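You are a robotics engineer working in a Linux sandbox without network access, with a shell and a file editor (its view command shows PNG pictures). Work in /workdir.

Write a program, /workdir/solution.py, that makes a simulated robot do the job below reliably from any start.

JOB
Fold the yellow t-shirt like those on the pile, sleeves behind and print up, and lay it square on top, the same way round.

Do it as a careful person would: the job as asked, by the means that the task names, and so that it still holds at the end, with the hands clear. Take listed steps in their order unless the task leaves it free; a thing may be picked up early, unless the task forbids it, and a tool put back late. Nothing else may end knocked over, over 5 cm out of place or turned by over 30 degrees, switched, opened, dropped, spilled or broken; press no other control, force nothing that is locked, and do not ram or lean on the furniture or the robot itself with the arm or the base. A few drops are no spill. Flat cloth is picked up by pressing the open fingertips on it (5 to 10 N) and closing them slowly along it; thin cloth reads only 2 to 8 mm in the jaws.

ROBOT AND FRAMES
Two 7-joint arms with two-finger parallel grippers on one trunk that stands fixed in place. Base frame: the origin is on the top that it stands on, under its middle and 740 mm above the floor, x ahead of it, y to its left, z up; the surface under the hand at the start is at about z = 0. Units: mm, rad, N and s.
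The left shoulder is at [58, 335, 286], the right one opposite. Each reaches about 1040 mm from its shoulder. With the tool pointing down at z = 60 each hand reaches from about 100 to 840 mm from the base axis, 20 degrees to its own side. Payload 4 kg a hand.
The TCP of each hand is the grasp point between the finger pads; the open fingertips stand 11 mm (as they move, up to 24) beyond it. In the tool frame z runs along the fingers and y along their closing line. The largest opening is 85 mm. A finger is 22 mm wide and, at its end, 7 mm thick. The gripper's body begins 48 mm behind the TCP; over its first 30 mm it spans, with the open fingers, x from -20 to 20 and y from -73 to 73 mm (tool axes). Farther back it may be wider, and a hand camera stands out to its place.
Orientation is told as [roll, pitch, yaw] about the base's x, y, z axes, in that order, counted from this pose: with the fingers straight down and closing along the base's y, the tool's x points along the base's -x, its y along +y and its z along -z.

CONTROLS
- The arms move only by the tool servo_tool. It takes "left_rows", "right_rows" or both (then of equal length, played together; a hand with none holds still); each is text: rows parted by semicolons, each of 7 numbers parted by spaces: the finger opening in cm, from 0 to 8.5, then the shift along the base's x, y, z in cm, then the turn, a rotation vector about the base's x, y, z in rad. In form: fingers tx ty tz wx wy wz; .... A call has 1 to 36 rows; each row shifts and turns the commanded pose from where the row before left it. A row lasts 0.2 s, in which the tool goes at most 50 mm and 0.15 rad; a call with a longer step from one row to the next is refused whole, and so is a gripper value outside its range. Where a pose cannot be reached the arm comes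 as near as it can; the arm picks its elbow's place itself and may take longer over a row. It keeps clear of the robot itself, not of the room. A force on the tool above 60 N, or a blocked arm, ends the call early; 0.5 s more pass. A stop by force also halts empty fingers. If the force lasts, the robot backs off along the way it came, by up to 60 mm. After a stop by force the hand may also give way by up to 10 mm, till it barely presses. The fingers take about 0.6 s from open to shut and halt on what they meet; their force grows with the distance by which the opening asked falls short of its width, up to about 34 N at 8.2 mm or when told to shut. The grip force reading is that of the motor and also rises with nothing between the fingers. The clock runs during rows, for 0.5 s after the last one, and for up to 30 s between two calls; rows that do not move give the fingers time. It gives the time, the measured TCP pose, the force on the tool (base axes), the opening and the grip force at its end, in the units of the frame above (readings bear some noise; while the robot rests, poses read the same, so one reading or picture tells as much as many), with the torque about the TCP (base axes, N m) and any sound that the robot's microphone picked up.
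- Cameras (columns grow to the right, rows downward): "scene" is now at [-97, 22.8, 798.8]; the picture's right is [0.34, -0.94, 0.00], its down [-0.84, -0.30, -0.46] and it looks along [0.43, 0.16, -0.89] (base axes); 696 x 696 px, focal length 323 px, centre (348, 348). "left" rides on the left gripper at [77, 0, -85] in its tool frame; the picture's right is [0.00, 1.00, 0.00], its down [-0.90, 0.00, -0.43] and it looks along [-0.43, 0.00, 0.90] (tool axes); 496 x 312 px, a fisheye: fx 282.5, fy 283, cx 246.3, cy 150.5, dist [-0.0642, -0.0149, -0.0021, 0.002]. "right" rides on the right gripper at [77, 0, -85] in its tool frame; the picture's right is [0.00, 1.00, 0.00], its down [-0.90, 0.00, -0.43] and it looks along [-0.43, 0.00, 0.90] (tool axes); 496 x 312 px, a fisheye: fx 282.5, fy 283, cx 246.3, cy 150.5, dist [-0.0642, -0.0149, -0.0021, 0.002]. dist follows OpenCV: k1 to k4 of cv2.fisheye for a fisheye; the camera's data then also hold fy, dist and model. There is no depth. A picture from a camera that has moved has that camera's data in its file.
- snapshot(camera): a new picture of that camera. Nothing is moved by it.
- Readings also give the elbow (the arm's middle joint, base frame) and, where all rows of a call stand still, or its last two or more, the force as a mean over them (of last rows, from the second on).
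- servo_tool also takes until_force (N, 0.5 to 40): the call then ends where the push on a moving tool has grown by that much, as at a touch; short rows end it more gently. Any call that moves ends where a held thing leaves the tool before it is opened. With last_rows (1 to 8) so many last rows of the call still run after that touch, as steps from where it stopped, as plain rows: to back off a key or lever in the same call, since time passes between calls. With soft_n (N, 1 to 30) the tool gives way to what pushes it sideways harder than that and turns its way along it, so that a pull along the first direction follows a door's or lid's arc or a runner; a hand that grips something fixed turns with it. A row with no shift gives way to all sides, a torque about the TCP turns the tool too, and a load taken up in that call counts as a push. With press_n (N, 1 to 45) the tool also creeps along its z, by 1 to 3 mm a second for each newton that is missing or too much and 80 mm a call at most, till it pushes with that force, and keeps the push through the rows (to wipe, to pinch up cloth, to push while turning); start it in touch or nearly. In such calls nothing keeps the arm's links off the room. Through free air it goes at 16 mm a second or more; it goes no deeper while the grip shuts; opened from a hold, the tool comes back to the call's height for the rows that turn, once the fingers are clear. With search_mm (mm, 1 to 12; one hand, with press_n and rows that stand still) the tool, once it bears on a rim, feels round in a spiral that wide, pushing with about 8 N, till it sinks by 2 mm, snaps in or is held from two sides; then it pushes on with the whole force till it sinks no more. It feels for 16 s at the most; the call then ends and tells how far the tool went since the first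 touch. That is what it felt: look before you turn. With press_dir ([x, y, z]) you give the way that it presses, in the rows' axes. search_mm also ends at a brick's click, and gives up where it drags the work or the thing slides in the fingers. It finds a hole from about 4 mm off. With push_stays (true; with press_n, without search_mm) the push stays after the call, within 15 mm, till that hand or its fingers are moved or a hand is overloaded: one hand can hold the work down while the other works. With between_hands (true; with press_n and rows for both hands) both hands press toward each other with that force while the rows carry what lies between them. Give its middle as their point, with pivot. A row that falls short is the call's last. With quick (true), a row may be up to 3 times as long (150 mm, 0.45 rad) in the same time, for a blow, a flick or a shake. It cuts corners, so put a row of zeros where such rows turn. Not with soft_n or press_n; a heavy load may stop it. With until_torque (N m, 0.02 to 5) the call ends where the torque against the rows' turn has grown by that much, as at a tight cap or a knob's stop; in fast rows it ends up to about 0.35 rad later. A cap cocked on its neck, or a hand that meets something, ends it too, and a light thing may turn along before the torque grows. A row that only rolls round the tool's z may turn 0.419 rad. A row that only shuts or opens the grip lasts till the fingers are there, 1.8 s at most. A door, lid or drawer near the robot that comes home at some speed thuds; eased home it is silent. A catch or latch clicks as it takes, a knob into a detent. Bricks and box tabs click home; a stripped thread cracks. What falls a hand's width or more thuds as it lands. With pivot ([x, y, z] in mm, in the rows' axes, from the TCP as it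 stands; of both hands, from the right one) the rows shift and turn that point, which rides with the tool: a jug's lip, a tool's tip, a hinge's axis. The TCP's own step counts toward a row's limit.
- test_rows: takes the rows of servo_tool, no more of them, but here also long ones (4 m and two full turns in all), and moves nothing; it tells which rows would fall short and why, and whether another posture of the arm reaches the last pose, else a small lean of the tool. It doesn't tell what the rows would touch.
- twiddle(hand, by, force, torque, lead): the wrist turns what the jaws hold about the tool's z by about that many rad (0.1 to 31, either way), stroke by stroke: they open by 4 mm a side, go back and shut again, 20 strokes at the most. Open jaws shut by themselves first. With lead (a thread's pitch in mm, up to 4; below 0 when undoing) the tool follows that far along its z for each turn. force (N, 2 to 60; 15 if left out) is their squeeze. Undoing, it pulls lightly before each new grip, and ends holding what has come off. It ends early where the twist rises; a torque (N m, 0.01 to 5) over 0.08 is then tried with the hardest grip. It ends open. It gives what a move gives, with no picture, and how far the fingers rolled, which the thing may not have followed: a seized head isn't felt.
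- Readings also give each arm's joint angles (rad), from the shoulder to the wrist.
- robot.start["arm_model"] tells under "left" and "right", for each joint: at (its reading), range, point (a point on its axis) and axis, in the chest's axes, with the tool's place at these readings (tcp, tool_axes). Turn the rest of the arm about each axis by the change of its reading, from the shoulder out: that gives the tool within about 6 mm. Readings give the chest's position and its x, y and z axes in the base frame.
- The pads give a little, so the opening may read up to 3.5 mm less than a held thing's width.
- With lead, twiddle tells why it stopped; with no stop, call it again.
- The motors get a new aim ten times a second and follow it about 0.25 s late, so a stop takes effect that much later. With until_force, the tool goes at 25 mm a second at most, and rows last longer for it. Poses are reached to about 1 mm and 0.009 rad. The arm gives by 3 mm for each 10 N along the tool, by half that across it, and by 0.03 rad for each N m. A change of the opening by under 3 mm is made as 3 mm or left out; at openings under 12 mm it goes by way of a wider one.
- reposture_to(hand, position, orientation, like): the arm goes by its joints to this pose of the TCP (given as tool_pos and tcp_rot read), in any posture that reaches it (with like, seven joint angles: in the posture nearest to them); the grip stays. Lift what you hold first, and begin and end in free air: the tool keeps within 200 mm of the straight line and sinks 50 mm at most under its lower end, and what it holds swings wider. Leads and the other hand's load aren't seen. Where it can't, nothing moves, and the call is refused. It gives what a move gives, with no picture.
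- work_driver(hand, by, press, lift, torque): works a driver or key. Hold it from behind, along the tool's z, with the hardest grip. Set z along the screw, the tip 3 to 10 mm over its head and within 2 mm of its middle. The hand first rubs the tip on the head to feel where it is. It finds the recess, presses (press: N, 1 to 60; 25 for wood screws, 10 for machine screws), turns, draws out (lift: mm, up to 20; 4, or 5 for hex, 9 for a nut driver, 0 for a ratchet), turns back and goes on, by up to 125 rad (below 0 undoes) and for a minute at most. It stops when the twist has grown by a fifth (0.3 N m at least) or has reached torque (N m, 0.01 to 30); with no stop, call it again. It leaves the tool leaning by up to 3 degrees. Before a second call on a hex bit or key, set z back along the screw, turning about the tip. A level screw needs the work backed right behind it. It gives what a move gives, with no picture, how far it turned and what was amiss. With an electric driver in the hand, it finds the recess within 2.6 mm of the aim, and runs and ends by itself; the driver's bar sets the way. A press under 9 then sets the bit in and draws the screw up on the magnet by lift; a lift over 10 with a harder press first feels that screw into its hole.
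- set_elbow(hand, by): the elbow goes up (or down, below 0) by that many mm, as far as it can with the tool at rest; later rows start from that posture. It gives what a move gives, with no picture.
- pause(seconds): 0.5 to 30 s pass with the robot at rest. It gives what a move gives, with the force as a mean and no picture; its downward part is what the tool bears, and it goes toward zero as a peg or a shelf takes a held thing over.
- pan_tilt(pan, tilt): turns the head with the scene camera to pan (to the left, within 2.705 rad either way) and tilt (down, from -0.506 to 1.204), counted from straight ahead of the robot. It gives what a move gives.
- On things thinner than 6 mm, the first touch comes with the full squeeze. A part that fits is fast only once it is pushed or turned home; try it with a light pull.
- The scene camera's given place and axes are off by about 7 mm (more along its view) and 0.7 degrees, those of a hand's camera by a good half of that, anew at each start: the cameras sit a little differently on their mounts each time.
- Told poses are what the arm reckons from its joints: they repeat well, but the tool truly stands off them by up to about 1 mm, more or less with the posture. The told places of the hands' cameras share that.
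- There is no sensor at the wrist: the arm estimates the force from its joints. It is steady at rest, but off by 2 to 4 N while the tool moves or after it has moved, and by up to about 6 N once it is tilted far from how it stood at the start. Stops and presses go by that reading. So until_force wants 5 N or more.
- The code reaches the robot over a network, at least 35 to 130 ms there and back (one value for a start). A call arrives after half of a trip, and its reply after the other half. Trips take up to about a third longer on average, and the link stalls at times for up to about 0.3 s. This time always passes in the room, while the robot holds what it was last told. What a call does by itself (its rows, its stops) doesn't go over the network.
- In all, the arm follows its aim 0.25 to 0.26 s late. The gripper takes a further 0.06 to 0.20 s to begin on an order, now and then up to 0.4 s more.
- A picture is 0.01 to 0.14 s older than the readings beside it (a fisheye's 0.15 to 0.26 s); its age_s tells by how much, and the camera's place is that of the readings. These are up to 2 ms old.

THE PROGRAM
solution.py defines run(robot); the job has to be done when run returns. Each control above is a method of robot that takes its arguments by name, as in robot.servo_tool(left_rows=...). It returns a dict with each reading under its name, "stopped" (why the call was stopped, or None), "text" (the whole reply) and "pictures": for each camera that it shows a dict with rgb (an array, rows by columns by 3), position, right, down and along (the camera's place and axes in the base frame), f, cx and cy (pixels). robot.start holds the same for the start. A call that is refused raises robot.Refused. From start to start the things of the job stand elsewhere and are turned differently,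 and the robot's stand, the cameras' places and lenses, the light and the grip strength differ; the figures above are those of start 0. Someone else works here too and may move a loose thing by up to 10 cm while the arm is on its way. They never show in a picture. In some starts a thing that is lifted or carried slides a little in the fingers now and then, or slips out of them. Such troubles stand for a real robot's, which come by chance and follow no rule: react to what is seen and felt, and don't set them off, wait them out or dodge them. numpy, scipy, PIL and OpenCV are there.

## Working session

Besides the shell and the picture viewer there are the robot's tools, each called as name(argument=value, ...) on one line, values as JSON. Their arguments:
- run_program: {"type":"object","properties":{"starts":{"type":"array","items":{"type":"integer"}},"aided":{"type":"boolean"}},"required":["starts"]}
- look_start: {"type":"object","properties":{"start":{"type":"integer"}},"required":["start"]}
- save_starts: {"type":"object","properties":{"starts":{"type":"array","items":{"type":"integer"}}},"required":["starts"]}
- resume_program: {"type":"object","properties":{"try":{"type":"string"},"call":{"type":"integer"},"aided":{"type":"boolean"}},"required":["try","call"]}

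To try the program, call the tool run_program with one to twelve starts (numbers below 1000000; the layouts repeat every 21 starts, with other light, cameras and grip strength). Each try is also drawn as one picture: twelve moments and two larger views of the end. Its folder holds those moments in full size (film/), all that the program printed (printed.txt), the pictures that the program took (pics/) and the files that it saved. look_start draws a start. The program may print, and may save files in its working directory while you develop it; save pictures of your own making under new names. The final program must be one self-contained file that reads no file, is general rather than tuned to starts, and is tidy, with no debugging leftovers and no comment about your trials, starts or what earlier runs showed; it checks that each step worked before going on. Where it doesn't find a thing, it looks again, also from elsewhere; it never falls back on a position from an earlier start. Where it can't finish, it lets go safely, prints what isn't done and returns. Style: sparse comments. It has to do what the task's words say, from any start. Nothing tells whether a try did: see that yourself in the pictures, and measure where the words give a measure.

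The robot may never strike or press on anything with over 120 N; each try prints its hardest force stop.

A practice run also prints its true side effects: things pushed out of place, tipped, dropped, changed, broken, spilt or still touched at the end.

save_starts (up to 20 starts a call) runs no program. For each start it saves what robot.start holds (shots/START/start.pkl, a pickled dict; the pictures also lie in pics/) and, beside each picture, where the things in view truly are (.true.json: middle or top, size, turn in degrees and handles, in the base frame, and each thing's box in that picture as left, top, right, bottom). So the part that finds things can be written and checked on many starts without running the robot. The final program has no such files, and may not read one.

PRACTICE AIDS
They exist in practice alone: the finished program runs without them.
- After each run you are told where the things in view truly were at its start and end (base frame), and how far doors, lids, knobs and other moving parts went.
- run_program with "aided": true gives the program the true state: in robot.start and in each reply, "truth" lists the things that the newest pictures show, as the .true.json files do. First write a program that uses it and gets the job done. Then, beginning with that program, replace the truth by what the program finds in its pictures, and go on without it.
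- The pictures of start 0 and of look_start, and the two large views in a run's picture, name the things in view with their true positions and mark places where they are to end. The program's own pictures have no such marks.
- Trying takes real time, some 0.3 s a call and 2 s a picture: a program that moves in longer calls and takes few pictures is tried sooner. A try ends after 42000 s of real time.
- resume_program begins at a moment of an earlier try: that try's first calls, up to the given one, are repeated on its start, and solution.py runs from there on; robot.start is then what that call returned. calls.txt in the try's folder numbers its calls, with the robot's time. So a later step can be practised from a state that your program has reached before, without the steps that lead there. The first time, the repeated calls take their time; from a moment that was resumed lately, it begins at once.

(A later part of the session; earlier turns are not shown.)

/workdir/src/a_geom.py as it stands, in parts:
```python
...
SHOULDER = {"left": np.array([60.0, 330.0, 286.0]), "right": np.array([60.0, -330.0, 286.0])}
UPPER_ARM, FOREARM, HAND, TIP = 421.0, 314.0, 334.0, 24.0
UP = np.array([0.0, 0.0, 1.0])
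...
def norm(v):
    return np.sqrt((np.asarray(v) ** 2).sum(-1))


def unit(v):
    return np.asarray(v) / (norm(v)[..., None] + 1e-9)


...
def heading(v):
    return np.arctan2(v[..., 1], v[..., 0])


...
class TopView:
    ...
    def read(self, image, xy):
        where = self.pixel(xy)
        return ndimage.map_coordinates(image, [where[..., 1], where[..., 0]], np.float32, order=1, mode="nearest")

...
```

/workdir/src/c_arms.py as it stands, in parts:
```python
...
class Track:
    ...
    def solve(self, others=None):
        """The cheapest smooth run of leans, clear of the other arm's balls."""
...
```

```bash
cd /workdir && cat > dev/ik_an.py <<'EOF'
import sys,pickle,numpy as np,runpy
np.set_printoptions(precision=2,suppress=True,linewidth=200)
exec(open('/workdir/src/a_geom.py').read())
def swivel(r,h='right'):
    turn=Rotation.from_euler('xyz',r[h+'_tcp_rot']); z=turn.apply(-UP); tip=np.array(r[h+'_tool_pos'])+TIP*z
    w=tip-HAND*z; S=SHOULDER[h]; e=np.array(r[h+'_elbow'],float); out=unit(w-S); up=unit(UP-out*out[2]); side=np.cross(up,out)
    d=e-S; return np.degrees(np.arctan2(d@side,d@up)), tip, w, norm(e-S), norm(w-e)
if __name__=='__main__':
  for s in sys.argv[1:]:
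    rec,am=pickle.load(open(f'/workdir/runs/013_start{s}/ik.pkl','rb'))
    print('== start',s)
    for tag,r in rec:
        sw,tip,w,a,b=swivel(r); B=SHOULDER['right'][:2]
        print(f"{tag:7s} t{r['time']:5.1f} r{norm(tip[:2]-B):4.0f} az{heading(tip[:2]-B):5.2f} z{tip[2]:4.0f} sw{sw:6.1f}",np.array(r['right_joint angles']), r['stopped'] or '')
EOF
python3 dev/ik_an.py 15 36; grep -h '^set' runs/013_start*/log.txt
```

```text
== start 15
start   t  0.0 r 486 az 0.87 z 300 sw   0.5 [ 0.91  0.42  0.07  1.26 -0.03  1.46  2.3 ] 
init    t  1.7 r 470 az 0.76 z 283 sw   3.2 [ 0.87  0.39  0.17  1.37 -0.07  1.39  1.95] 
init    t  3.1 r 461 az 0.65 z 267 sw   6.4 [ 0.85  0.38  0.3   1.44 -0.12  1.33  1.62] 
init    t  4.5 r 456 az 0.53 z 249 sw   9.0 [ 0.81  0.39  0.41  1.51 -0.15  1.28  1.28] 
init    t  5.9 r 458 az 0.42 z 234 sw  13.5 [ 0.79  0.42  0.55  1.53 -0.23  1.25  0.97] 
init    t  7.3 r 466 az 0.31 z 217 sw  17.3 [ 0.73  0.47  0.65  1.55 -0.3   1.22  0.65] 
init    t  8.8 r 480 az 0.20 z 200 sw  23.4 [ 0.69  0.55  0.78  1.53 -0.39  1.22  0.35] 
still   t 10.1 r 480 az 0.20 z 200 sw  23.4 [ 0.68  0.55  0.77  1.53 -0.39  1.22  0.35] 
still   t 11.5 r 480 az 0.20 z 200 sw  23.4 [ 0.68  0.55  0.77  1.53 -0.39  1.22  0.35] 
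still   t 12.9 r 480 az 0.20 z 200 sw  23.4 [ 0.68  0.55  0.77  1.53 -0.39  1.22  0.35] 
set200  t 14.6 r 480 az 0.20 z 200 sw   8.6 [ 0.42  0.48  0.34  1.52 -0.16  1.17  0.15] 
yaw+    t 15.8 r 481 az 0.20 z 200 sw   6.4 [ 0.37  0.48  0.26  1.52 -0.12  1.16  0.41] 
yaw+    t 17.0 r 480 az 0.20 z 201 sw   3.9 [ 0.32  0.47  0.18  1.51 -0.09  1.16  0.68] 
yaw+    t 18.2 r 480 az 0.20 z 200 sw   2.0 [ 0.28  0.48  0.11  1.51 -0.04  1.17  0.94] 
yaw+    t 19.4 r 480 az 0.20 z 200 sw  -0.3 [ 0.21  0.47  0.03  1.51 -0.02  1.16  1.22] 
yaw+    t 20.6 r 480 az 0.20 z 201 sw  -2.8 [ 0.17  0.47 -0.04  1.51  0.02  1.16  1.49] 
yaw+    t 21.8 r 480 az 0.20 z 200 sw  -4.9 [ 0.12  0.48 -0.12  1.51  0.06  1.15  1.75] 
yaw+    t 23.0 r 480 az 0.20 z 200 sw  -7.1 [ 0.07  0.48 -0.19  1.51  0.1   1.16  2.01] 
yaw+    t 24.1 r 480 az 0.20 z 200 sw  -8.6 [ 0.04  0.49 -0.24  1.5   0.12  1.16  2.3 ] 
still   t 25.5 r 480 az 0.20 z 200 sw  -8.7 [ 0.04  0.49 -0.24  1.5   0.12  1.16  2.3 ] 
still   t 26.9 r 480 az 0.20 z 200 sw  -8.7 [ 0.04  0.49 -0.24  1.5   0.12  1.16  2.3 ] 
still   t 28.3 r 480 az 0.20 z 200 sw  -8.7 [ 0.04  0.49 -0.24  1.5   0.12  1.16  2.3 ] 
yaw-    t 29.5 r 480 az 0.20 z 200 sw  -6.6 [ 0.08  0.48 -0.18  1.5   0.09  1.16  2.02] 
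yaw-    t 30.7 r 480 az 0.20 z 200 sw  -4.6 [ 0.12  0.48 -0.11  1.5   0.06  1.16  1.76] 
yaw-    t 31.9 r 481 az 0.20 z 200 sw  -2.8 [ 0.16  0.47 -0.05  1.51  0.02  1.15  1.49] 
yaw-    t 33.0 r 480 az 0.20 z 199 sw  -0.8 [ 0.21  0.47  0.02  1.51 -0.01  1.15  1.22] 
yaw-    t 34.2 r 479 az 0.20 z 201 sw   1.0 [ 0.25  0.47  0.08  1.52 -0.04  1.16  0.94] 
yaw-    t 35.4 r 480 az 0.20 z 200 sw   4.0 [ 0.31  0.48  0.18  1.51 -0.09  1.17  0.69] 
yaw-    t 36.6 r 480 az 0.20 z 200 sw   6.0 [ 0.36  0.47  0.25  1.52 -0.12  1.16  0.41] 
yaw-    t 37.8 r 479 az 0.20 z 201 sw   8.1 [ 0.4   0.48  0.31  1.52 -0.15  1.17  0.14] 
yaw-    t 39.0 r 480 az 0.20 z 200 sw   9.9 [ 0.44  0.49  0.38  1.52 -0.19  1.17 -0.13] 
yaw-    t 40.1 r 480 az 0.20 z 200 sw  11.9 [ 0.48  0.49  0.45  1.52 -0.22  1.18 -0.39] 
yaw-    t 41.3 r 480 az 0.20 z 200 sw  15.1 [ 0.55  0.5   0.55  1.53 -0.27  1.19 -0.65] 
yaw-    t 42.5 r 480 az 0.20 z 200 sw  17.5 [ 0.59  0.51  0.61  1.53 -0.31  1.19 -0.92] 
yaw-    t 43.7 r 480 az 0.20 z 200 sw  20.2 [ 0.63  0.53  0.68  1.52 -0.35  1.22 -1.19] 
yaw-    t 44.9 r 480 az 0.20 z 200 sw  22.3 [ 0.67  0.54  0.75  1.54 -0.38  1.21 -1.45] 
yaw-    t 46.1 r 480 az 0.20 z 199 sw  25.5 [ 0.71  0.56  0.83  1.53 -0.42  1.24 -1.72] 
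yaw-    t 47.3 r 481 az 0.20 z 200 sw  29.3 [ 0.76  0.59  0.92  1.54 -0.49  1.25 -1.97] 
yaw0    t 48.5 r 480 az 0.20 z 200 sw  25.9 [ 0.71  0.56  0.84  1.53 -0.44  1.24 -1.71] 
yaw0    t 49.6 r 481 az 0.20 z 201 sw  22.9 [ 0.67  0.54  0.76  1.53 -0.39  1.22 -1.46] 
yaw0    t 50.8 r 480 az 0.20 z 201 sw  19.8 [ 0.63  0.53  0.68  1.53 -0.35  1.21 -1.2 ] 
yaw0    t 52.0 r 480 az 0.20 z 200 sw  17.0 [ 0.58  0.51  0.6   1.53 -0.3   1.19 -0.93] 
yaw0    t 53.2 r 480 az 0.20 z 200 sw  14.3 [ 0.53  0.5   0.52  1.53 -0.26  1.18 -0.67] 
yaw0    t 54.4 r 481 az 0.20 z 200 sw  12.0 [ 0.48  0.49  0.44  1.52 -0.22  1.18 -0.4 ] 
yaw0    t 55.6 r 480 az 0.20 z 200 sw  10.3 [ 0.45  0.49  0.39  1.52 -0.2   1.18 -0.13] 
yaw0    t 56.8 r 480 az 0.20 z 200 sw   8.0 [ 0.4   0.48  0.32  1.52 -0.16  1.16  0.14] 
az      t 57.5 r 480 az 0.20 z 199 sw   7.9 [ 0.4   0.48  0.32  1.52 -0.16  1.16  0.14] 
az      t 58.5 r 480 az 0.40 z 201 sw   5.6 [ 0.56  0.48  0.24  1.51 -0.11  1.17  0.1 ] 
az      t 60.3 r 480 az 0.60 z 199 sw   3.4 [ 0.69  0.48  0.15  1.51 -0.08  1.17  0.07] 
az      t 61.5 r 480 az 0.80 z 200 sw   1.8 [ 0.87  0.47  0.11  1.52 -0.06  1.16  0.05] 
az      t 62.5 r 480 az 1.00 z 201 sw  -0.6 [ 1.02  0.47  0.03  1.51 -0.02  1.16  0.02] 
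az      t 64.3 r 481 az 0.80 z 201 sw   1.2 [ 0.86  0.47  0.09  1.51 -0.04  1.16  0.04] 
az      t 65.5 r 480 az 0.60 z 200 sw   4.2 [ 0.71  0.47  0.19  1.52 -0.1   1.16  0.1 ] 
az      t 66.5 r 480 az 0.40 z 199 sw   6.1 [ 0.56  0.48  0.25  1.52 -0.12  1.16  0.11] 
az      t 68.2 r 481 az 0.20 z 200 sw   7.8 [ 0.4   0.48  0.31  1.51 -0.15  1.17  0.14] 
az      t 69.5 r 479 az-0.00 z 200 sw   9.6 [ 0.24  0.48  0.37  1.52 -0.18  1.17  0.16] 
az      t 70.5 r 480 az-0.20 z 200 sw  12.3 [ 0.09  0.49  0.45  1.53 -0.23  1.17  0.2 ] 
az      t 71.5 r 481 az-0.40 z 200 sw  14.2 [-0.07  0.5   0.51  1.52 -0.25  1.19  0.23] 
az      t 72.6 r 480 az-0.60 z 201 sw  16.0 [-0.24  0.51  0.57  1.52 -0.28  1.19  0.25] 
== start 36
start   t  0.0 r 475 az 0.84 z 258 sw  -1.4 [ 0.84  0.41  0.    1.41 -0.    1.32  2.3 ] 
init    t  1.7 r 462 az 0.74 z 249 sw   1.2 [ 0.81  0.39  0.1   1.48 -0.04  1.27  1.95] 
init    t  3.2 r 455 az 0.63 z 239 sw   3.8 [ 0.77  0.39  0.21  1.52 -0.08  1.24  1.61] 
init    t  4.6 r 452 az 0.52 z 229 sw   7.7 [ 0.76  0.39  0.35  1.57 -0.14  1.21  1.29] 
init    t  6.0 r 457 az 0.41 z 219 sw  10.9 [ 0.72  0.42  0.46  1.57 -0.19  1.2   0.95] 
init    t  7.5 r 466 az 0.30 z 209 sw  15.8 [ 0.69  0.47  0.59  1.56 -0.27  1.2   0.64] 
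init    t  8.9 r 480 az 0.20 z 200 sw  21.4 [ 0.65  0.54  0.72  1.53 -0.37  1.22  0.34] 
still   t 10.4 r 480 az 0.20 z 201 sw  21.4 [ 0.65  0.54  0.72  1.53 -0.37  1.22  0.33] 
still   t 11.8 r 480 az 0.20 z 201 sw  21.4 [ 0.65  0.54  0.72  1.53 -0.37  1.22  0.33] 
still   t 13.2 r 480 az 0.20 z 201 sw  21.4 [ 0.65  0.54  0.72  1.53 -0.37  1.22  0.33] 
set200  t 14.4 r 480 az 0.20 z 201 sw  17.5 [ 0.58  0.52  0.61  1.52 -0.31  1.2   0.28] 
lean    t 15.2 r 480 az 0.20 z 201 sw  15.5 [ 0.48  0.49  0.56  1.56 -0.41  1.19  0.39] 
lean    t 16.1 r 480 az 0.20 z 200 sw  14.3 [ 0.38  0.49  0.52  1.57 -0.51  1.21  0.5 ] 
lean    t 16.9 r 480 az 0.20 z 200 sw  13.0 [ 0.26  0.5   0.48  1.59 -0.62  1.23  0.62] 
lean    t 17.7 r 481 az 0.20 z 200 sw  12.1 [ 0.16  0.52  0.44  1.61 -0.72  1.27  0.73] 
lean    t 18.6 r 480 az 0.20 z 200 sw  11.6 [ 0.06  0.56  0.39  1.62 -0.81  1.33  0.85] 
still   t 20.0 r 480 az 0.20 z 200 sw  11.6 [ 0.06  0.56  0.4   1.62 -0.81  1.33  0.84] 
still   t 21.4 r 480 az 0.20 z 200 sw  11.6 [ 0.06  0.56  0.4   1.62 -0.81  1.33  0.84] 
still   t 22.8 r 480 az 0.20 z 200 sw  11.6 [ 0.06  0.56  0.4   1.62 -0.81  1.33  0.84] 
lean    t 23.8 r 480 az 0.20 z 200 sw  12.1 [ 0.15  0.52  0.43  1.6  -0.71  1.28  0.73] 
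lean    t 24.7 r 480 az 0.20 z 200 sw  12.4 [ 0.25  0.5   0.46  1.6  -0.62  1.23  0.63] 
lean    t 25.5 r 480 az 0.20 z 201 sw  13.5 [ 0.35  0.49  0.49  1.57 -0.5   1.21  0.5 ] 
lean    t 26.3 r 480 az 0.20 z 199 sw  14.6 [ 0.46  0.5   0.53  1.55 -0.4   1.19  0.37] 
lean    t 27.2 r 480 az 0.20 z 201 sw  15.9 [ 0.56  0.5   0.57  1.53 -0.29  1.19  0.26] 
lean    t 28.0 r 481 az 0.20 z 200 sw  18.0 [ 0.65  0.54  0.6   1.49 -0.19  1.21  0.15] 
lean    t 28.8 r 479 az 0.20 z 200 sw  21.1 [ 0.75  0.58  0.67  1.47 -0.12  1.24  0.07] 
lean    t 29.7 r 481 az 0.20 z 200 sw  23.6 [ 0.82  0.64  0.69  1.42 -0.04  1.28 -0.01] 
lean    t 30.5 r 479 az 0.20 z 200 sw  26.0 [ 0.89  0.69  0.72  1.4   0.02  1.32 -0.07] 
lean    t 31.5 r 480 az 0.20 z 200 sw  28.6 [ 0.93  0.76  0.74  1.35  0.08  1.37 -0.12] 
lean    t 32.5 r 480 az 0.20 z 200 sw  25.6 [ 0.88  0.7   0.72  1.4   0.03  1.32 -0.07] 
lean    t 33.5 r 480 az 0.20 z 200 sw  22.7 [ 0.82  0.63  0.68  1.43 -0.03  1.27 -0.01] 
lean    t 34.5 r 480 az 0.20 z 200 sw  20.3 [ 0.73  0.58  0.64  1.45 -0.11  1.25  0.07] 
lean    t 35.3 r 480 az 0.20 z 200 sw  17.9 [ 0.65  0.54  0.6   1.5  -0.19  1.21  0.15] 
lean    t 36.1 r 479 az 0.20 z 200 sw  15.7 [ 0.56  0.5   0.56  1.53 -0.28  1.18  0.25] 
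set-40  t 38.1 r 480 az 0.20 z 200 sw  39.2 [ 0.86  0.67  1.14  1.54 -0.62  1.33  0.55] 
still   t 39.5 r 480 az 0.20 z 200 sw  39.2 [ 0.85  0.67  1.14  1.54 -0.62  1.33  0.55] 
still   t 40.9 r 480 az 0.20 z 200 sw  39.2 [ 0.85  0.67  1.14  1.54 -0.62  1.33  0.55] 
still   t 42.4 r 480 az 0.20 z 200 sw  39.2 [ 0.85  0.67  1.14  1.54 -0.62  1.33  0.55] 
out     t 43.2 r 508 az 0.20 z 180 sw  40.6 [ 0.79  0.74  1.09  1.47 -0.66  1.33  0.54] 
out     t 44.0 r 536 az 0.20 z 160 sw  42.8 [ 0.74  0.82  1.06  1.39 -0.71  1.34  0.54] 
out     t 45.0 r 563 az 0.20 z 139 sw  43.1 [ 0.69  0.88  1.02  1.31 -0.75  1.34  0.53] 
out     t 45.9 r 592 az 0.20 z 120 sw  45.5 [ 0.64  0.96  1.01  1.19 -0.79  1.37  0.49] 
out     t 46.7 r 620 az 0.20 z 101 sw  46.2 [ 0.59  1.04  0.98  1.08 -0.81  1.39  0.45] 
in      t 47.7 r 583 az 0.20 z 101 sw  44.1 [ 0.66  0.96  0.98  1.27 -0.79  1.3   0.52] 
in      t 48.5 r 544 az 0.20 z 100 sw  43.4 [ 0.72  0.91  1.02  1.44 -0.79  1.23  0.59] 
in      t 49.3 r 507 az 0.20 z 101 sw  41.3 [ 0.77  0.84  1.03  1.58 -0.76  1.17  0.62] 
in      t 50.3 r 470 az 0.20 z 100 sw  40.1 [ 0.83  0.79  1.06  1.72 -0.76  1.11  0.68] 
in      t 51.1 r 432 az 0.20 z 101 sw  37.5 [ 0.88  0.72  1.07  1.85 -0.74  1.04  0.71] 
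in      t 52.0 r 394 az 0.20 z 100 sw  36.0 [ 0.93  0.67  1.11  1.97 -0.74  0.98  0.74] 
in      t 52.9 r 358 az 0.20 z 100 sw  33.5 [ 0.99  0.6   1.14  2.09 -0.71  0.91  0.76] 
in      t 53.7 r 321 az 0.20 z 100 sw  31.4 [ 1.06  0.53  1.2   2.21 -0.69  0.84  0.79] 
out     t 54.6 r 353 az 0.20 z 121 sw  32.9 [ 1.04  0.56  1.2   2.08 -0.64  0.95  0.71] 
out     t 55.5 r 384 az 0.20 z 139 sw  35.0 [ 1.02  0.58  1.21  1.97 -0.64  1.04  0.69] 
out     t 56.3 r 416 az 0.20 z 161 sw  36.5 [ 0.97  0.61  1.19  1.82 -0.62  1.15  0.64] 
out     t 57.1 r 449 az 0.20 z 180 sw  38.7 [ 0.92  0.65  1.18  1.68 -0.63  1.25  0.6 ] 
out     t 58.0 r 480 az 0.20 z 200 sw  40.1 [ 0.86  0.68  1.16  1.54 -0.63  1.34  0.56] 
set200  t 60.2 r 480 az 0.20 z 200 sw  13.5 [ 0.52  0.5   0.5   1.53 -0.25  1.18  0.22] 
set 200 14.6 time: 14.6/left_tool_pos: [427.3, 622.1, 279.0]/left_tcp_rot: [0.0, 0.0, -0.002]/left_wrist_force: [-0.4, -0.1, 0.0]/left_torque: [0.0, -0.06, 0.02]/l
set 200 14.4 time: 14.4/left_tool_pos: [419.0, 466.1, 351.2]/left_tcp_rot: [0.0, 0.0, 0.0]/left_wrist_force: [0.1, 0.1, 0.0]/left_torque: [0.02, 0.03, 0.01]/left_w
set -40 38.1 time: 38.1/left_tool_pos: [419.0, 466.2, 351.2]/left_tcp_rot: [0.0, 0.0, 0.0]/left_wrist_force: [1.0, -0.5, 1.1]/left_torque: [0.1, 0.24, -0.06]/left_
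set 200 60.2 time: 60.2/left_tool_pos: [419.0, 466.1, 351.2]/left_tcp_rot: [0.0, 0.0, 0.0]/left_wrist_force: [0.6, -0.5, 1.1]/left_torque: [0.1, 0.21, -0.04]/left_
set 200 13.8 time: 13.8/left_tool_pos: [379.1, 514.6, 308.3]/left_tcp_rot: [0.0, 0.0, 0.0]/left_wrist_force: [0.1, 0.3, 0.1]/left_torque: [-0.08, 0.06, 0.04]/left_
set 200 27.2 time: 27.2/left_tool_pos: [379.2, 514.7, 308.2]/left_tcp_rot: [0.0, 0.0, 0.0]/left_wrist_force: [0.1, 0.0, 0.2]/left_torque: [0.09, 0.0, 0.05]/left_wi
set 200 14.6 time: 14.6/left_tool_pos: [451.8, 518.1, 288.8]/left_tcp_rot: [0.0, 0.0, 0.0]/left_wrist_force: [0.3, -0.2, 0.6]/left_torque: [0.07, 0.03, 0.06]/left_
set 200 44.6 time: 44.6/left_tool_pos: [451.9, 518.1, 288.9]/left_tcp_rot: [0.0, 0.0, 0.0]/left_wrist_force: [-0.3, 1.1, -0.2]/left_torque: [-0.15, 0.05, 0.18]/lef
```

```bash
cd /workdir && python3 - <<'EOF'
import pickle,pprint
rec,am=pickle.load(open('/workdir/runs/013_start15/ik.pkl','rb'))
for h in am:
    print(h)
    if isinstance(am[h],dict):
        for k,v in am[h].items():
            if isinstance(v,list) and v and isinstance(v[0],dict):
                for j in v: print('  ',j)
            else: print('  ',k,v)
EOF
```

```text
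left
   at [-0.50248, 0.40771, 0.25936, 1.44112, -0.10542, 1.3069, -2.37051]
   range [[-3.05433, 3.05433], [-2.19911, 2.19911], [-3.05433, 3.05433], [0.03491, 2.53073], [-3.05433, 3.05433], [-2.04204, 2.04204], [-3.05433, 3.05433]]
   point [[60.0, 330.0, -128.3], [57.4, 334.7, 0.0], [127.5, 380.5, 193.2], [204.9, 416.0, 385.6], [353.7, 551.2, 330.5], [427.3, 622.2, 302.9], [427.3, 622.0, 135.4]]
   axis [[0.0, 0.0, -1.0], [-0.4816, 0.8764, 0.0], [0.3475, 0.191, 0.918], [-0.6718, 0.7337, 0.1017], [0.6936, 0.6713, -0.2613], [-0.6955, 0.7185, 0.0001], [-0.0004, -0.0003, -1.0]]
   slides [False, False, False, False, False, False, False]
   tcp [427.3, 622.0, -6.6]
   tool_axes [[-1.0, 0.002, 0.0004], [0.002, 1.0, -0.0003], [-0.0004, -0.0003, -1.0]]
right
   at [0.91124, 0.42359, 0.074, 1.26222, -0.0295, 1.457, 2.29947]
   range [[-3.05433, 3.05433], [-2.19911, 2.19911], [-3.05433, 3.05433], [0.03491, 2.53073], [-3.05433, 3.05433], [-2.04204, 2.04204], [-3.05433, 3.05433]]
   point [[60.0, -330.0, -128.3], [64.2, -333.3, 0.0], [122.3, -268.9, 191.8], [170.5, -196.3, 383.4], [303.9, -37.8, 359.5], [374.0, 40.7, 347.5], [374.0, 40.7, 180.0]]
   axis [[0.0, 0.0, 1.0], [-0.7902, 0.6128, 0.0], [-0.2519, -0.3248, -0.9116], [-0.7468, 0.6644, -0.0304], [-0.6629, -0.74, 0.1137], [-0.7449, 0.6672, -0.0011], [-0.0008, 0.0007, 1.0]]
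   slides [False, False, False, False, False, False, False]
   tcp [374.1, 40.6, 38.0]
   tool_axes [[-1.0, 0.0017, -0.0008], [0.0017, 1.0, -0.0007], [0.0008, -0.0007, -1.0]]
```

```bash
cd /workdir && python3 dev/ik_an.py 57 78
```

```text
== start 57
start   t  0.0 r 459 az 0.81 z 337 sw  -1.3 [ 0.82  0.35  0.02  1.25 -0.01  1.54  2.34] 
init    t  1.7 r 450 az 0.71 z 315 sw   1.1 [ 0.78  0.33  0.11  1.35 -0.04  1.46  1.98] 
init    t  3.1 r 447 az 0.60 z 291 sw   3.4 [ 0.74  0.33  0.2   1.44 -0.07  1.38  1.62] 
init    t  4.6 r 448 az 0.50 z 269 sw   6.9 [ 0.73  0.36  0.34  1.48 -0.12  1.33  1.29] 
init    t  6.0 r 454 az 0.39 z 246 sw   9.8 [ 0.69  0.39  0.44  1.52 -0.17  1.27  0.95] 
init    t  7.3 r 465 az 0.29 z 223 sw  14.8 [ 0.67  0.45  0.57  1.54 -0.25  1.23  0.63] 
init    t  8.7 r 480 az 0.20 z 200 sw  20.7 [ 0.64  0.53  0.7   1.53 -0.35  1.22  0.31] 
still   t 10.0 r 480 az 0.20 z 200 sw  20.6 [ 0.64  0.53  0.7   1.53 -0.35  1.21  0.31] 
still   t 11.3 r 480 az 0.20 z 200 sw  20.6 [ 0.64  0.53  0.7   1.53 -0.35  1.21  0.31] 
still   t 12.7 r 480 az 0.20 z 200 sw  20.6 [ 0.64  0.53  0.7   1.53 -0.35  1.21  0.31] 
set200  t 13.8 r 480 az 0.20 z 201 sw  16.6 [ 0.57  0.51  0.58  1.53 -0.29  1.19  0.26] 
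in      t 14.5 r 437 az 0.20 z 212 sw  13.7 [ 0.62  0.4   0.6   1.66 -0.24  1.16  0.24] 
in      t 15.3 r 395 az 0.20 z 225 sw  10.5 [ 0.67  0.29  0.61  1.76 -0.18  1.15  0.19] 
in      t 16.0 r 352 az 0.20 z 238 sw   6.2 [ 0.71  0.17  0.61  1.86 -0.1   1.15  0.13] 
in      t 16.8 r 310 az 0.20 z 250 sw   1.0 [ 0.75  0.04  0.59  1.94 -0.02  1.17  0.04] 
az      t 17.6 r 310 az 0.20 z 250 sw   0.9 [ 0.75  0.04  0.59  1.94 -0.02  1.17  0.04] 
az      t 18.5 r 310 az 0.40 z 250 sw   0.7 [ 0.85  0.04  0.47  1.93 -0.02  1.18  0.03] 
az      t 19.4 r 310 az 0.60 z 250 sw   0.2 [ 0.94  0.04  0.36  1.93 -0.02  1.17  0.02] 
az      t 20.4 r 310 az 0.80 z 250 sw  -0.2 [ 1.04  0.04  0.25  1.93 -0.01  1.17  0.02] 
az      t 21.4 r 310 az 1.00 z 250 sw  -0.5 [ 1.13  0.05  0.15  1.92 -0.01  1.18  0.02] 
az      t 22.3 r 310 az 1.20 z 250 sw  -0.8 [ 1.23  0.04  0.04  1.93 -0.01  1.16  0.01] 
out     t 23.3 r 346 az 1.14 z 240 sw  -0.5 [ 1.19  0.14  0.06  1.86 -0.01  1.14  0.04] 
out     t 24.0 r 385 az 1.09 z 231 sw   1.3 [ 1.21  0.24  0.15  1.77 -0.04  1.14  0.07] 
out     t 24.8 r 423 az 1.06 z 220 sw   2.3 [ 1.17  0.33  0.16  1.67 -0.06  1.15  0.08] 
out     t 25.5 r 461 az 1.03 z 210 sw   3.3 [ 1.14  0.42  0.17  1.57 -0.08  1.16  0.09] 
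out     t 26.4 r 499 az 1.00 z 200 sw   4.2 [ 1.11  0.52  0.18  1.45 -0.1   1.18  0.08] 
set200  t 27.2 r 499 az 1.00 z 200 sw   4.3 [ 1.11  0.51  0.18  1.45 -0.09  1.18  0.08] 
in      t 28.2 r 450 az 1.00 z 225 sw   3.1 [ 1.12  0.38  0.17  1.58 -0.07  1.18  0.07] 
in      t 29.2 r 399 az 1.00 z 250 sw   1.8 [ 1.13  0.25  0.17  1.68 -0.04  1.22  0.05] 
az      t 30.2 r 400 az 0.80 z 250 sw   4.2 [ 1.02  0.26  0.29  1.68 -0.08  1.22  0.09] 
az      t 31.2 r 400 az 0.60 z 251 sw   5.5 [ 0.89  0.25  0.37  1.69 -0.1   1.22  0.11] 
az      t 32.1 r 400 az 0.40 z 250 sw   6.8 [ 0.74  0.26  0.45  1.69 -0.12  1.22  0.13] 
az      t 33.1 r 399 az 0.20 z 250 sw   8.3 [ 0.6   0.26  0.52  1.69 -0.14  1.23  0.15] 
az      t 34.8 r 401 az 0.01 z 250 sw  10.7 [ 0.49  0.28  0.63  1.69 -0.17  1.23  0.18] 
az      t 35.8 r 399 az-0.20 z 250 sw  12.4 [ 0.33  0.29  0.7   1.69 -0.2   1.24  0.22] 
az      t 36.8 r 400 az-0.40 z 250 sw  14.8 [ 0.21  0.3   0.81  1.7  -0.23  1.24  0.25] 
az      t 37.8 r 401 az-0.60 z 250 sw  16.5 [ 0.05  0.31  0.87  1.7  -0.25  1.25  0.28] 
out     t 38.7 r 440 az-0.60 z 225 sw  20.7 [-0.04  0.44  0.83  1.62 -0.33  1.23  0.33] 
out     t 40.2 r 481 az-0.60 z 201 sw  23.9 [-0.12  0.56  0.78  1.52 -0.41  1.23  0.36] 
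out     t 41.0 r 520 az-0.60 z 174 sw  27.1 [-0.16  0.67  0.77  1.43 -0.47  1.24  0.39] 
out     t 41.8 r 559 az-0.60 z 150 sw  29.0 [-0.23  0.78  0.74  1.29 -0.51  1.27  0.36] 
repos   t 43.4 r 559 az-0.60 z 150 sw  27.4 [-0.24  0.77  0.71  1.29 -0.49  1.25  0.35] 
== start 78
start   t  0.0 r 488 az 0.87 z 236 sw  -1.7 [ 0.86  0.46 -0.01  1.41  0.01  1.27  2.27] 
init    t  1.7 r 472 az 0.77 z 230 sw   1.3 [ 0.83  0.43  0.09  1.48 -0.04  1.24  1.93] 
init    t  3.0 r 461 az 0.65 z 224 sw   5.0 [ 0.81  0.41  0.24  1.53 -0.1   1.21  1.61] 
init    t  4.4 r 457 az 0.54 z 218 sw   8.0 [ 0.78  0.41  0.35  1.57 -0.15  1.19  1.27] 
init    t  5.8 r 458 az 0.42 z 212 sw  11.1 [ 0.73  0.44  0.46  1.57 -0.2   1.19  0.95] 
init    t  7.1 r 466 az 0.31 z 206 sw  15.8 [ 0.7   0.47  0.6   1.57 -0.28  1.19  0.64] 
init    t  8.6 r 480 az 0.20 z 200 sw  21.7 [ 0.65  0.54  0.73  1.53 -0.37  1.22  0.33] 
still   t 10.0 r 480 az 0.20 z 200 sw  21.7 [ 0.65  0.54  0.73  1.53 -0.37  1.22  0.34] 
still   t 11.3 r 480 az 0.20 z 200 sw  21.7 [ 0.65  0.54  0.73  1.53 -0.37  1.22  0.34] 
still   t 12.7 r 480 az 0.20 z 200 sw  21.7 [ 0.65  0.54  0.73  1.53 -0.37  1.22  0.34] 
set200  t 14.6 r 480 az 0.20 z 200 sw   3.3 [ 0.3   0.47  0.16  1.51 -0.08  1.16  0.07] 
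quick   t 17.4 r 499 az 1.00 z 101 sw -21.2 [ 0.68  0.71 -0.53  1.57  0.41  0.98  1.46] 
slow    t 20.2 r 449 az 0.30 z 441 sw  -8.3 [ 0.17  0.37 -0.21  0.9   0.08  1.87  0.95] 
slow    t 23.9 r 602 az 0.80 z 100 sw   0.7 [ 0.83  0.85  0.06  1.15 -0.05  1.15 -0.96] 
quick   t 26.8 r 400 az-0.60 z 219 sw   6.7 [-0.28  0.29  0.41  1.76 -0.12  1.12  0.13] 
quick   t 30.0 r 498 az 1.00 z 101 sw -20.6 [ 0.68  0.7  -0.52  1.58  0.4   0.97  1.46] 
slow    t 33.6 r 450 az 0.31 z 439 sw  -8.3 [ 0.19  0.38 -0.21  0.9   0.08  1.87  0.94] 
slow    t 37.2 r 599 az 0.80 z 101 sw   2.1 [ 0.84  0.84  0.09  1.16 -0.07  1.14 -0.95] 
quick   t 39.6 r 400 az-0.60 z 220 sw   7.1 [-0.28  0.29  0.42  1.75 -0.13  1.13  0.14] 
still   t 41.0 r 400 az-0.60 z 220 sw   7.0 [-0.28  0.29  0.42  1.75 -0.13  1.13  0.14] 
still   t 42.4 r 400 az-0.60 z 220 sw   7.0 [-0.28  0.29  0.42  1.75 -0.13  1.13  0.14] 
still   t 43.7 r 400 az-0.60 z 220 sw   7.0 [-0.28  0.29  0.42  1.75 -0.13  1.13  0.14] 
set200  t 44.6 r 400 az-0.60 z 220 sw   7.0 [-0.28  0.29  0.42  1.75 -0.13  1.13  0.14] 
body    t 45.5 r 339 az-0.45 z 228 sw   2.2 [-0.15  0.13  0.34  1.91 -0.05  1.1   0.15] 
body    t 46.7 r 290 az-0.25 z 237 sw  -0.9 [-0.03  0.01  0.23  2.01 -0.01  1.12  0.12] 
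body    t 47.8 r 256 az 0.03 z 244 sw  -1.5 [ 0.11 -0.07  0.07  2.06  0.01  1.16  0.05] 
body    t 48.8 r 246 az 0.36 z 253 sw  -0.2 [ 0.25 -0.1  -0.1   2.06 -0.01  1.19 -0.01] 
body    t 50.5 r 265 az 0.66 z 260 sw   0.6 [ 0.38 -0.07 -0.26  2.   -0.02  1.2  -0.08] 
body    t 51.5 r 302 az 0.93 z 269 sw  -1.9 [ 0.53  0.03 -0.41  1.88  0.02  1.24 -0.15] 
body    t 52.4 r 358 az 1.12 z 277 sw  -7.4 [ 0.67  0.17 -0.52  1.72  0.08  1.28 -0.19] 
body    t 53.4 r 420 az 1.25 z 284 sw -13.1 [ 0.85  0.32 -0.55  1.52  0.17  1.35 -0.17] 
body    t 54.2 r 454 az 1.28 z 284 sw -15.9 [ 0.92  0.41 -0.54  1.41  0.21  1.39 -0.19] 
body    t 54.9 r 489 az 1.31 z 285 sw -18.3 [ 0.99  0.49 -0.53  1.28  0.25  1.44 -0.21] 
body    t 55.7 r 525 az 1.33 z 285 sw -20.8 [ 1.05  0.58 -0.53  1.12  0.28  1.5  -0.2 ] 
body    t 57.4 r 561 az 1.35 z 285 sw -22.6 [ 1.12  0.68 -0.51  0.96  0.31  1.57 -0.18] 
back    t 58.5 r 513 az 1.26 z 277 sw -18.5 [ 0.98  0.55 -0.5   1.2   0.25  1.45 -0.24] 
back    t 59.5 r 470 az 1.16 z 268 sw -14.7 [ 0.85  0.44 -0.47  1.4   0.2   1.35 -0.26] 
back    t 60.4 r 435 az 1.03 z 261 sw -11.4 [ 0.72  0.36 -0.43  1.53  0.15  1.29 -0.25] 
back    t 61.6 r 405 az 0.88 z 253 sw  -8.6 [ 0.59  0.29 -0.38  1.64  0.11  1.23 -0.22] 
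back    t 62.5 r 387 az 0.72 z 244 sw  -6.6 [ 0.47  0.25 -0.31  1.72  0.08  1.19 -0.17] 
back    t 64.2 r 380 az 0.55 z 236 sw  -5.2 [ 0.35  0.24 -0.24  1.76  0.07  1.16 -0.12] 
back    t 65.2 r 384 az 0.37 z 228 sw  -4.1 [ 0.23  0.25 -0.17  1.76  0.04  1.14 -0.06] 
back    t 66.3 r 401 az 0.20 z 220 sw  -3.0 [ 0.12  0.29 -0.1   1.74  0.03  1.12 -0.03] 
```

```bash
cd /workdir && head -c 1500 runs/012_start2/calls.txt; echo; grep -n "STOPPED" runs/012_start2/log.txt | head -3; ls runs/012_start2 runs/012_start2/pics | head -40; cat runs/012_start2/pics/005_*.json | head -c 900
```

```text
1 4.2 s servo_tool
2 4.3 s snapshot
3 7.6 s servo_tool
4 7.7 s snapshot
5 10.0 s servo_tool
6 10.1 s snapshot
7 13.0 s servo_tool
8 13.1 s snapshot
9 17.6 s snapshot
10 19.3 s servo_tool
11 19.4 s snapshot
12 22.2 s servo_tool
13 22.9 s test_rows
14 25.0 s servo_tool
15 26.7 s servo_tool
16 29.0 s servo_tool
17 36.1 s servo_tool
18 37.7 s servo_tool
19 40.7 s servo_tool
20 40.7 s snapshot
21 42.8 s servo_tool
22 42.9 s snapshot
23 44.6 s servo_tool
24 44.9 s snapshot
25 48.4 s servo_tool
26 49.9 s servo_tool
27 51.3 s servo_tool
28 51.4 s snapshot
29 53.3 s servo_tool
30 53.4 s snapshot
31 57.6 s servo_tool
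32 58.4 s servo_tool
33 60.1 s servo_tool
34 60.2 s snapshot
35 62.3 s servo_tool
36 63.0 s servo_tool
37 64.4 s servo_tool
38 64.5 s snapshot
39 67.9 s servo_tool
40 68.8 s servo_tool
41 69.7 s servo_tool
42 70.8 s servo_tool
43 71.7 s servo_tool
44 72.6 s servo_tool
45 74.0 s test_rows
46 74.5 s test_rows
47 74.7 s test_rows
48 74.9 s test_rows
49 75.4 s test_rows
50 75.5 s test_rows
51 75.7 s test_rows
52 76.2 s test_rows
53 76.3 s test_rows
54 76.4 s test_rows
55 76.5 s test_rows
56 76.5 s test_rows
57 76.6 s test_rows
58 76.7 s test_rows
59 76.7 s test_rows
60 76.8 s test_rows
61 77.6 s servo_tool
62 78.4 s servo_tool
63 79.2 s servo_tool
64 80.1 s servo_tool
65 80.9 s servo_tool
66 81.7 s servo_tool
67 81.8 s snapshot
68 83.7 s servo_tool
69 83.7 s snapshot
70 85.0 s servo_tool
71 85.8 s servo_tool
72 86.6 s servo_tool
73 87.6 s servo_tool
74 88.5 s servo_tool
75 89.
32:  [39] t=67.9 (331) 7q r:[ 312 -152  264] y-0.2 q7 -1.1 l[ 0. -0.] el273 w85.2 F3 STOPPED stopped in row 6 (right hand): the arm was blocked (upper arm on something outside); the commanded pose is now the measured one
33:  [40] t=68.8 (332) 4q r:[ 315 -170  263] y-0.2 q7 -1.1 l[ 0. -0.] el274 w85.2 F1 STOPPED stopped in row 2 (right hand): the arm was blocked (upper arm on something outside); the commanded pose is now the measured one
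34:  [41] t=69.7 (334) 4q r:[ 313 -170  263] y-0.2 q7 -1.1 l[ 0. -0.] el274 w85.2 F2 STOPPED stopped in row 2 (right hand): the arm was blocked (upper arm on something outside); the commanded pose is now the measured one
runs/012_start2:
01_pile.pkl
02_shirt.pkl
03_shirt.pkl
04_shirt.pkl
05_shirt.pkl
06_shirt.pkl
07_shirt.pkl
calls.txt
film
film.png
log.txt
pics
printed.txt
solution.py

runs/012_start2/pics:
000_left.json
000_left.png
000_right.json
000_right.png
000_scene.json
000_scene.png
002_scene.json
002_scene.png
004_left.json
004_left.png
007_left.json
007_left.png
009_scene.json
009_scene.png
010_scene.json
010_scene.png
012_left.json
012_left.png
024_scene.json
024_scene.png
026_right.json
026_right.png
028_scene.jsoncat: 'runs/012_start2/pics/005_*.json': No such file or directory
```

```bash
cd /workdir && cat > dev/ik_fit.py <<'EOF'
import sys,pickle,numpy as np
np.set_printoptions(precision=2,suppress=True,linewidth=200)
exec(open('/workdir/src/a_geom.py').read())
class Chain:
    def __init__(s,m,chest):
        s.at=np.array(m['at']); s.points=np.array(m['point'])+chest; s.axes=unit(np.array(m['axis'])); s.tcp=np.array(m['tcp'])+chest; s.tool=np.array(m['tool_axes'])
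    def fk(s,q):
        turns=Rotation.from_rotvec(s.axes*(q-s.at)[:,None]).as_matrix(); R=np.eye(3); t=np.zeros(3); P=[];A=[]
        for turn,p,a in zip(turns,s.points,s.axes):
            P.append(R@p+t);A.append(R@a); t=t+R@(p-turn@p); R=R@turn
        return np.array(P),np.array(A),R@s.tcp+t,R@s.tool.T
    def step(s,q,pos,rot,W=np.ones(7)):
        for _ in range(2):
            P,A,tcp,R=s.fk(q); e=np.r_[(pos-tcp)/1000,Rotation.from_matrix(rot@R.T).as_rotvec()]
            J=np.c_[np.cross(A,tcp-P)/1000,A].T*W
            q=q+W*(J.T@np.linalg.solve(J@J.T+1e-5*np.eye(6),e))
        return q
def tp(r,h='right'): return np.array(r[h+'_tool_pos']),Rotation.from_euler('xyz',r[h+'_tcp_rot'])
if __name__=='__main__':
  D=np.diag([-1,1,-1.])
  for s in (15,36,57,78):
    rec,am=pickle.load(open(f'/workdir/runs/013_start{s}/ik.pkl','rb')); C=Chain(am['right'],np.array(rec[0][1]['chest position'])); q=np.array(rec[0][1]['right_joint angles'])
    print('==',s)
    for k,((_,a),(tag,b)) in enumerate(zip(rec,rec[1:])):
        qb=np.array(b['right_joint angles'])
        if tag.startswith(('set','repos','quick','slow')): q=qb; continue
        (pa,ra),(pb,rb)=tp(a),tp(b); d=(rb*ra.inv()).as_rotvec()
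        for t in np.linspace(0,1,6)[1:]: q=C.step(q,pa+(pb-pa)*t,(Rotation.from_rotvec(d*t)*ra).as_matrix()@D)
        if k+2==len(rec) or rec[k+2][0]!=tag: print(tag,q-qb,norm(C.fk(q)[0][3]-b['right_elbow']).round(),norm(C.fk(qb)[0][3]-b['right_elbow']).round())
EOF
python3 dev/ik_fit.py
```

```text
== 15
init [ 0.    0.    0.01 -0.   -0.    0.    0.01] 1.0 1.0
still [ 0.01  0.    0.01 -0.   -0.    0.    0.  ] 1.0 1.0
yaw+ [ 0.01 -0.    0.01  0.   -0.01  0.    0.01] 2.0 1.0
still [ 0.01 -0.    0.01  0.   -0.01 -0.    0.  ] 2.0 1.0
yaw- [ 0.    0.    0.01 -0.   -0.01  0.    0.  ] 2.0 0.0
yaw0 [ 0.01  0.    0.02  0.   -0.01  0.    0.01] 2.0 1.0
az [ 0.02  0.01  0.03  0.   -0.02  0.01  0.02] 5.0 1.0
== 36
init [ 0. -0. -0.  0.  0. -0. -0.] 1.0 1.0
still [ 0. -0. -0.  0. -0. -0.  0.] 1.0 1.0
lean [ 0.01  0.    0.02  0.   -0.01  0.01  0.01] 2.0 0.0
still [ 0.01  0.    0.02  0.   -0.01  0.01  0.01] 2.0 1.0
lean [ 0.03  0.01  0.04  0.   -0.02  0.01  0.02] 6.0 0.0
still [ 0.  0.  0.  0. -0.  0.  0.] 0.0 1.0
out [-0. -0. -0. -0.  0.  0. -0.] 0.0 1.0
in [-0.   -0.   -0.01  0.    0.   -0.01 -0.01] 2.0 0.0
out [ 0.  0.  0.  0. -0.  0.  0.] 1.0 0.0
== 57
init [-0.  0. -0. -0.  0. -0. -0.] 1.0 1.0
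still [-0. -0. -0.  0.  0. -0. -0.] 1.0 1.0
in [ 0.03 -0.    0.03  0.   -0.   -0.    0.  ] 1.0 0.0
az [ 0.08 -0.    0.08  0.   -0.    0.    0.01] 1.0 1.0
out [ 0.02  0.    0.04  0.   -0.02  0.    0.02] 5.0 1.0
in [ 0.01  0.    0.01  0.   -0.    0.    0.  ] 1.0 0.0
az [-0.01 -0.   -0.01 -0.    0.   -0.   -0.  ] 1.0 0.0
out [-0.   -0.   -0.01  0.    0.01 -0.   -0.01] 2.0 1.0
== 78
init [ 0.  0.  0.  0. -0.  0.  0.] 0.0 0.0
still [ 0. -0.  0. -0. -0.  0.  0.] 0.0 0.0
still [-0.  0.  0. -0.  0.  0.  0.] 1.0 0.0
body [-0.01  0.   -0.03  0.    0.02  0.   -0.01] 3.0 1.0
back [-0.04  0.   -0.04 -0.    0.02 -0.   -0.01] 4.0 0.0
```

```bash
cd /workdir
python3 - <<'EOF'
import glob,cv2,numpy as np,random
fs=[]
for d in sorted(glob.glob('runs/012_start*'),key=lambda d:int(d.split('start')[1])):
    f=sorted(glob.glob(d+'/pics/*_left.png')+glob.glob(d+'/pics/*_right.png'))[2:]
    # most saturated and median
    sat=[(cv2.imread(x)[...,1:].min(-1)>250).mean() for x in f]
    o=np.argsort(sat); fs+=[f[o[-1]],f[o[len(o)//2]]]
    print(d,len(f),np.round(np.sort(sat)[::max(1,len(f)//8)],2))
ims=[]
for x in fs:
    im=cv2.resize(cv2.imread(x),None,fx=.7,fy=.7,interpolation=cv2.INTER_AREA); cv2.putText(im,x.split('start')[1].replace('/pics','')[:-4],(3,14),0,.5,(0,0,255),1); ims.append(im)
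cv2.imwrite('v/a.png',np.vstack([np.hstack(ims[i:i+4]) for i in range(0,len(ims),4)]))
EOF
```

```text
runs/012_start0 27 [0.   0.   0.   0.   0.   0.   0.01 0.01 0.02]
runs/012_start1 25 [0.   0.   0.   0.   0.   0.   0.   0.01 0.01]
runs/012_start2 35 [0.   0.   0.   0.   0.   0.01 0.01 0.02 0.03]
runs/012_start3 39 [0.   0.   0.   0.   0.   0.   0.   0.   0.   0.01]
runs/012_start4 31 [0.   0.   0.   0.   0.   0.   0.   0.   0.01 0.01 0.03]
runs/012_start5 23 [0.   0.   0.   0.   0.   0.01 0.01 0.01 0.01 0.01 0.02 0.07]
runs/012_start7 21 [0.   0.   0.   0.   0.   0.   0.   0.   0.   0.01 0.11]
runs/012_start9 23 [0.   0.   0.   0.   0.   0.   0.   0.   0.   0.01 0.01 0.01]
runs/012_start12 18 [0.   0.   0.01 0.02 0.02 0.03 0.05 0.09 0.14]
runs/012_start15 22 [0. 0. 0. 0. 0. 0. 0. 0. 0. 0. 0.]
runs/012_start16 25 [0.   0.   0.   0.   0.01 0.02 0.03 0.04 0.14]
runs/012_start19 39 [0.   0.   0.   0.01 0.02 0.04 0.05 0.07 0.12 0.17]
```

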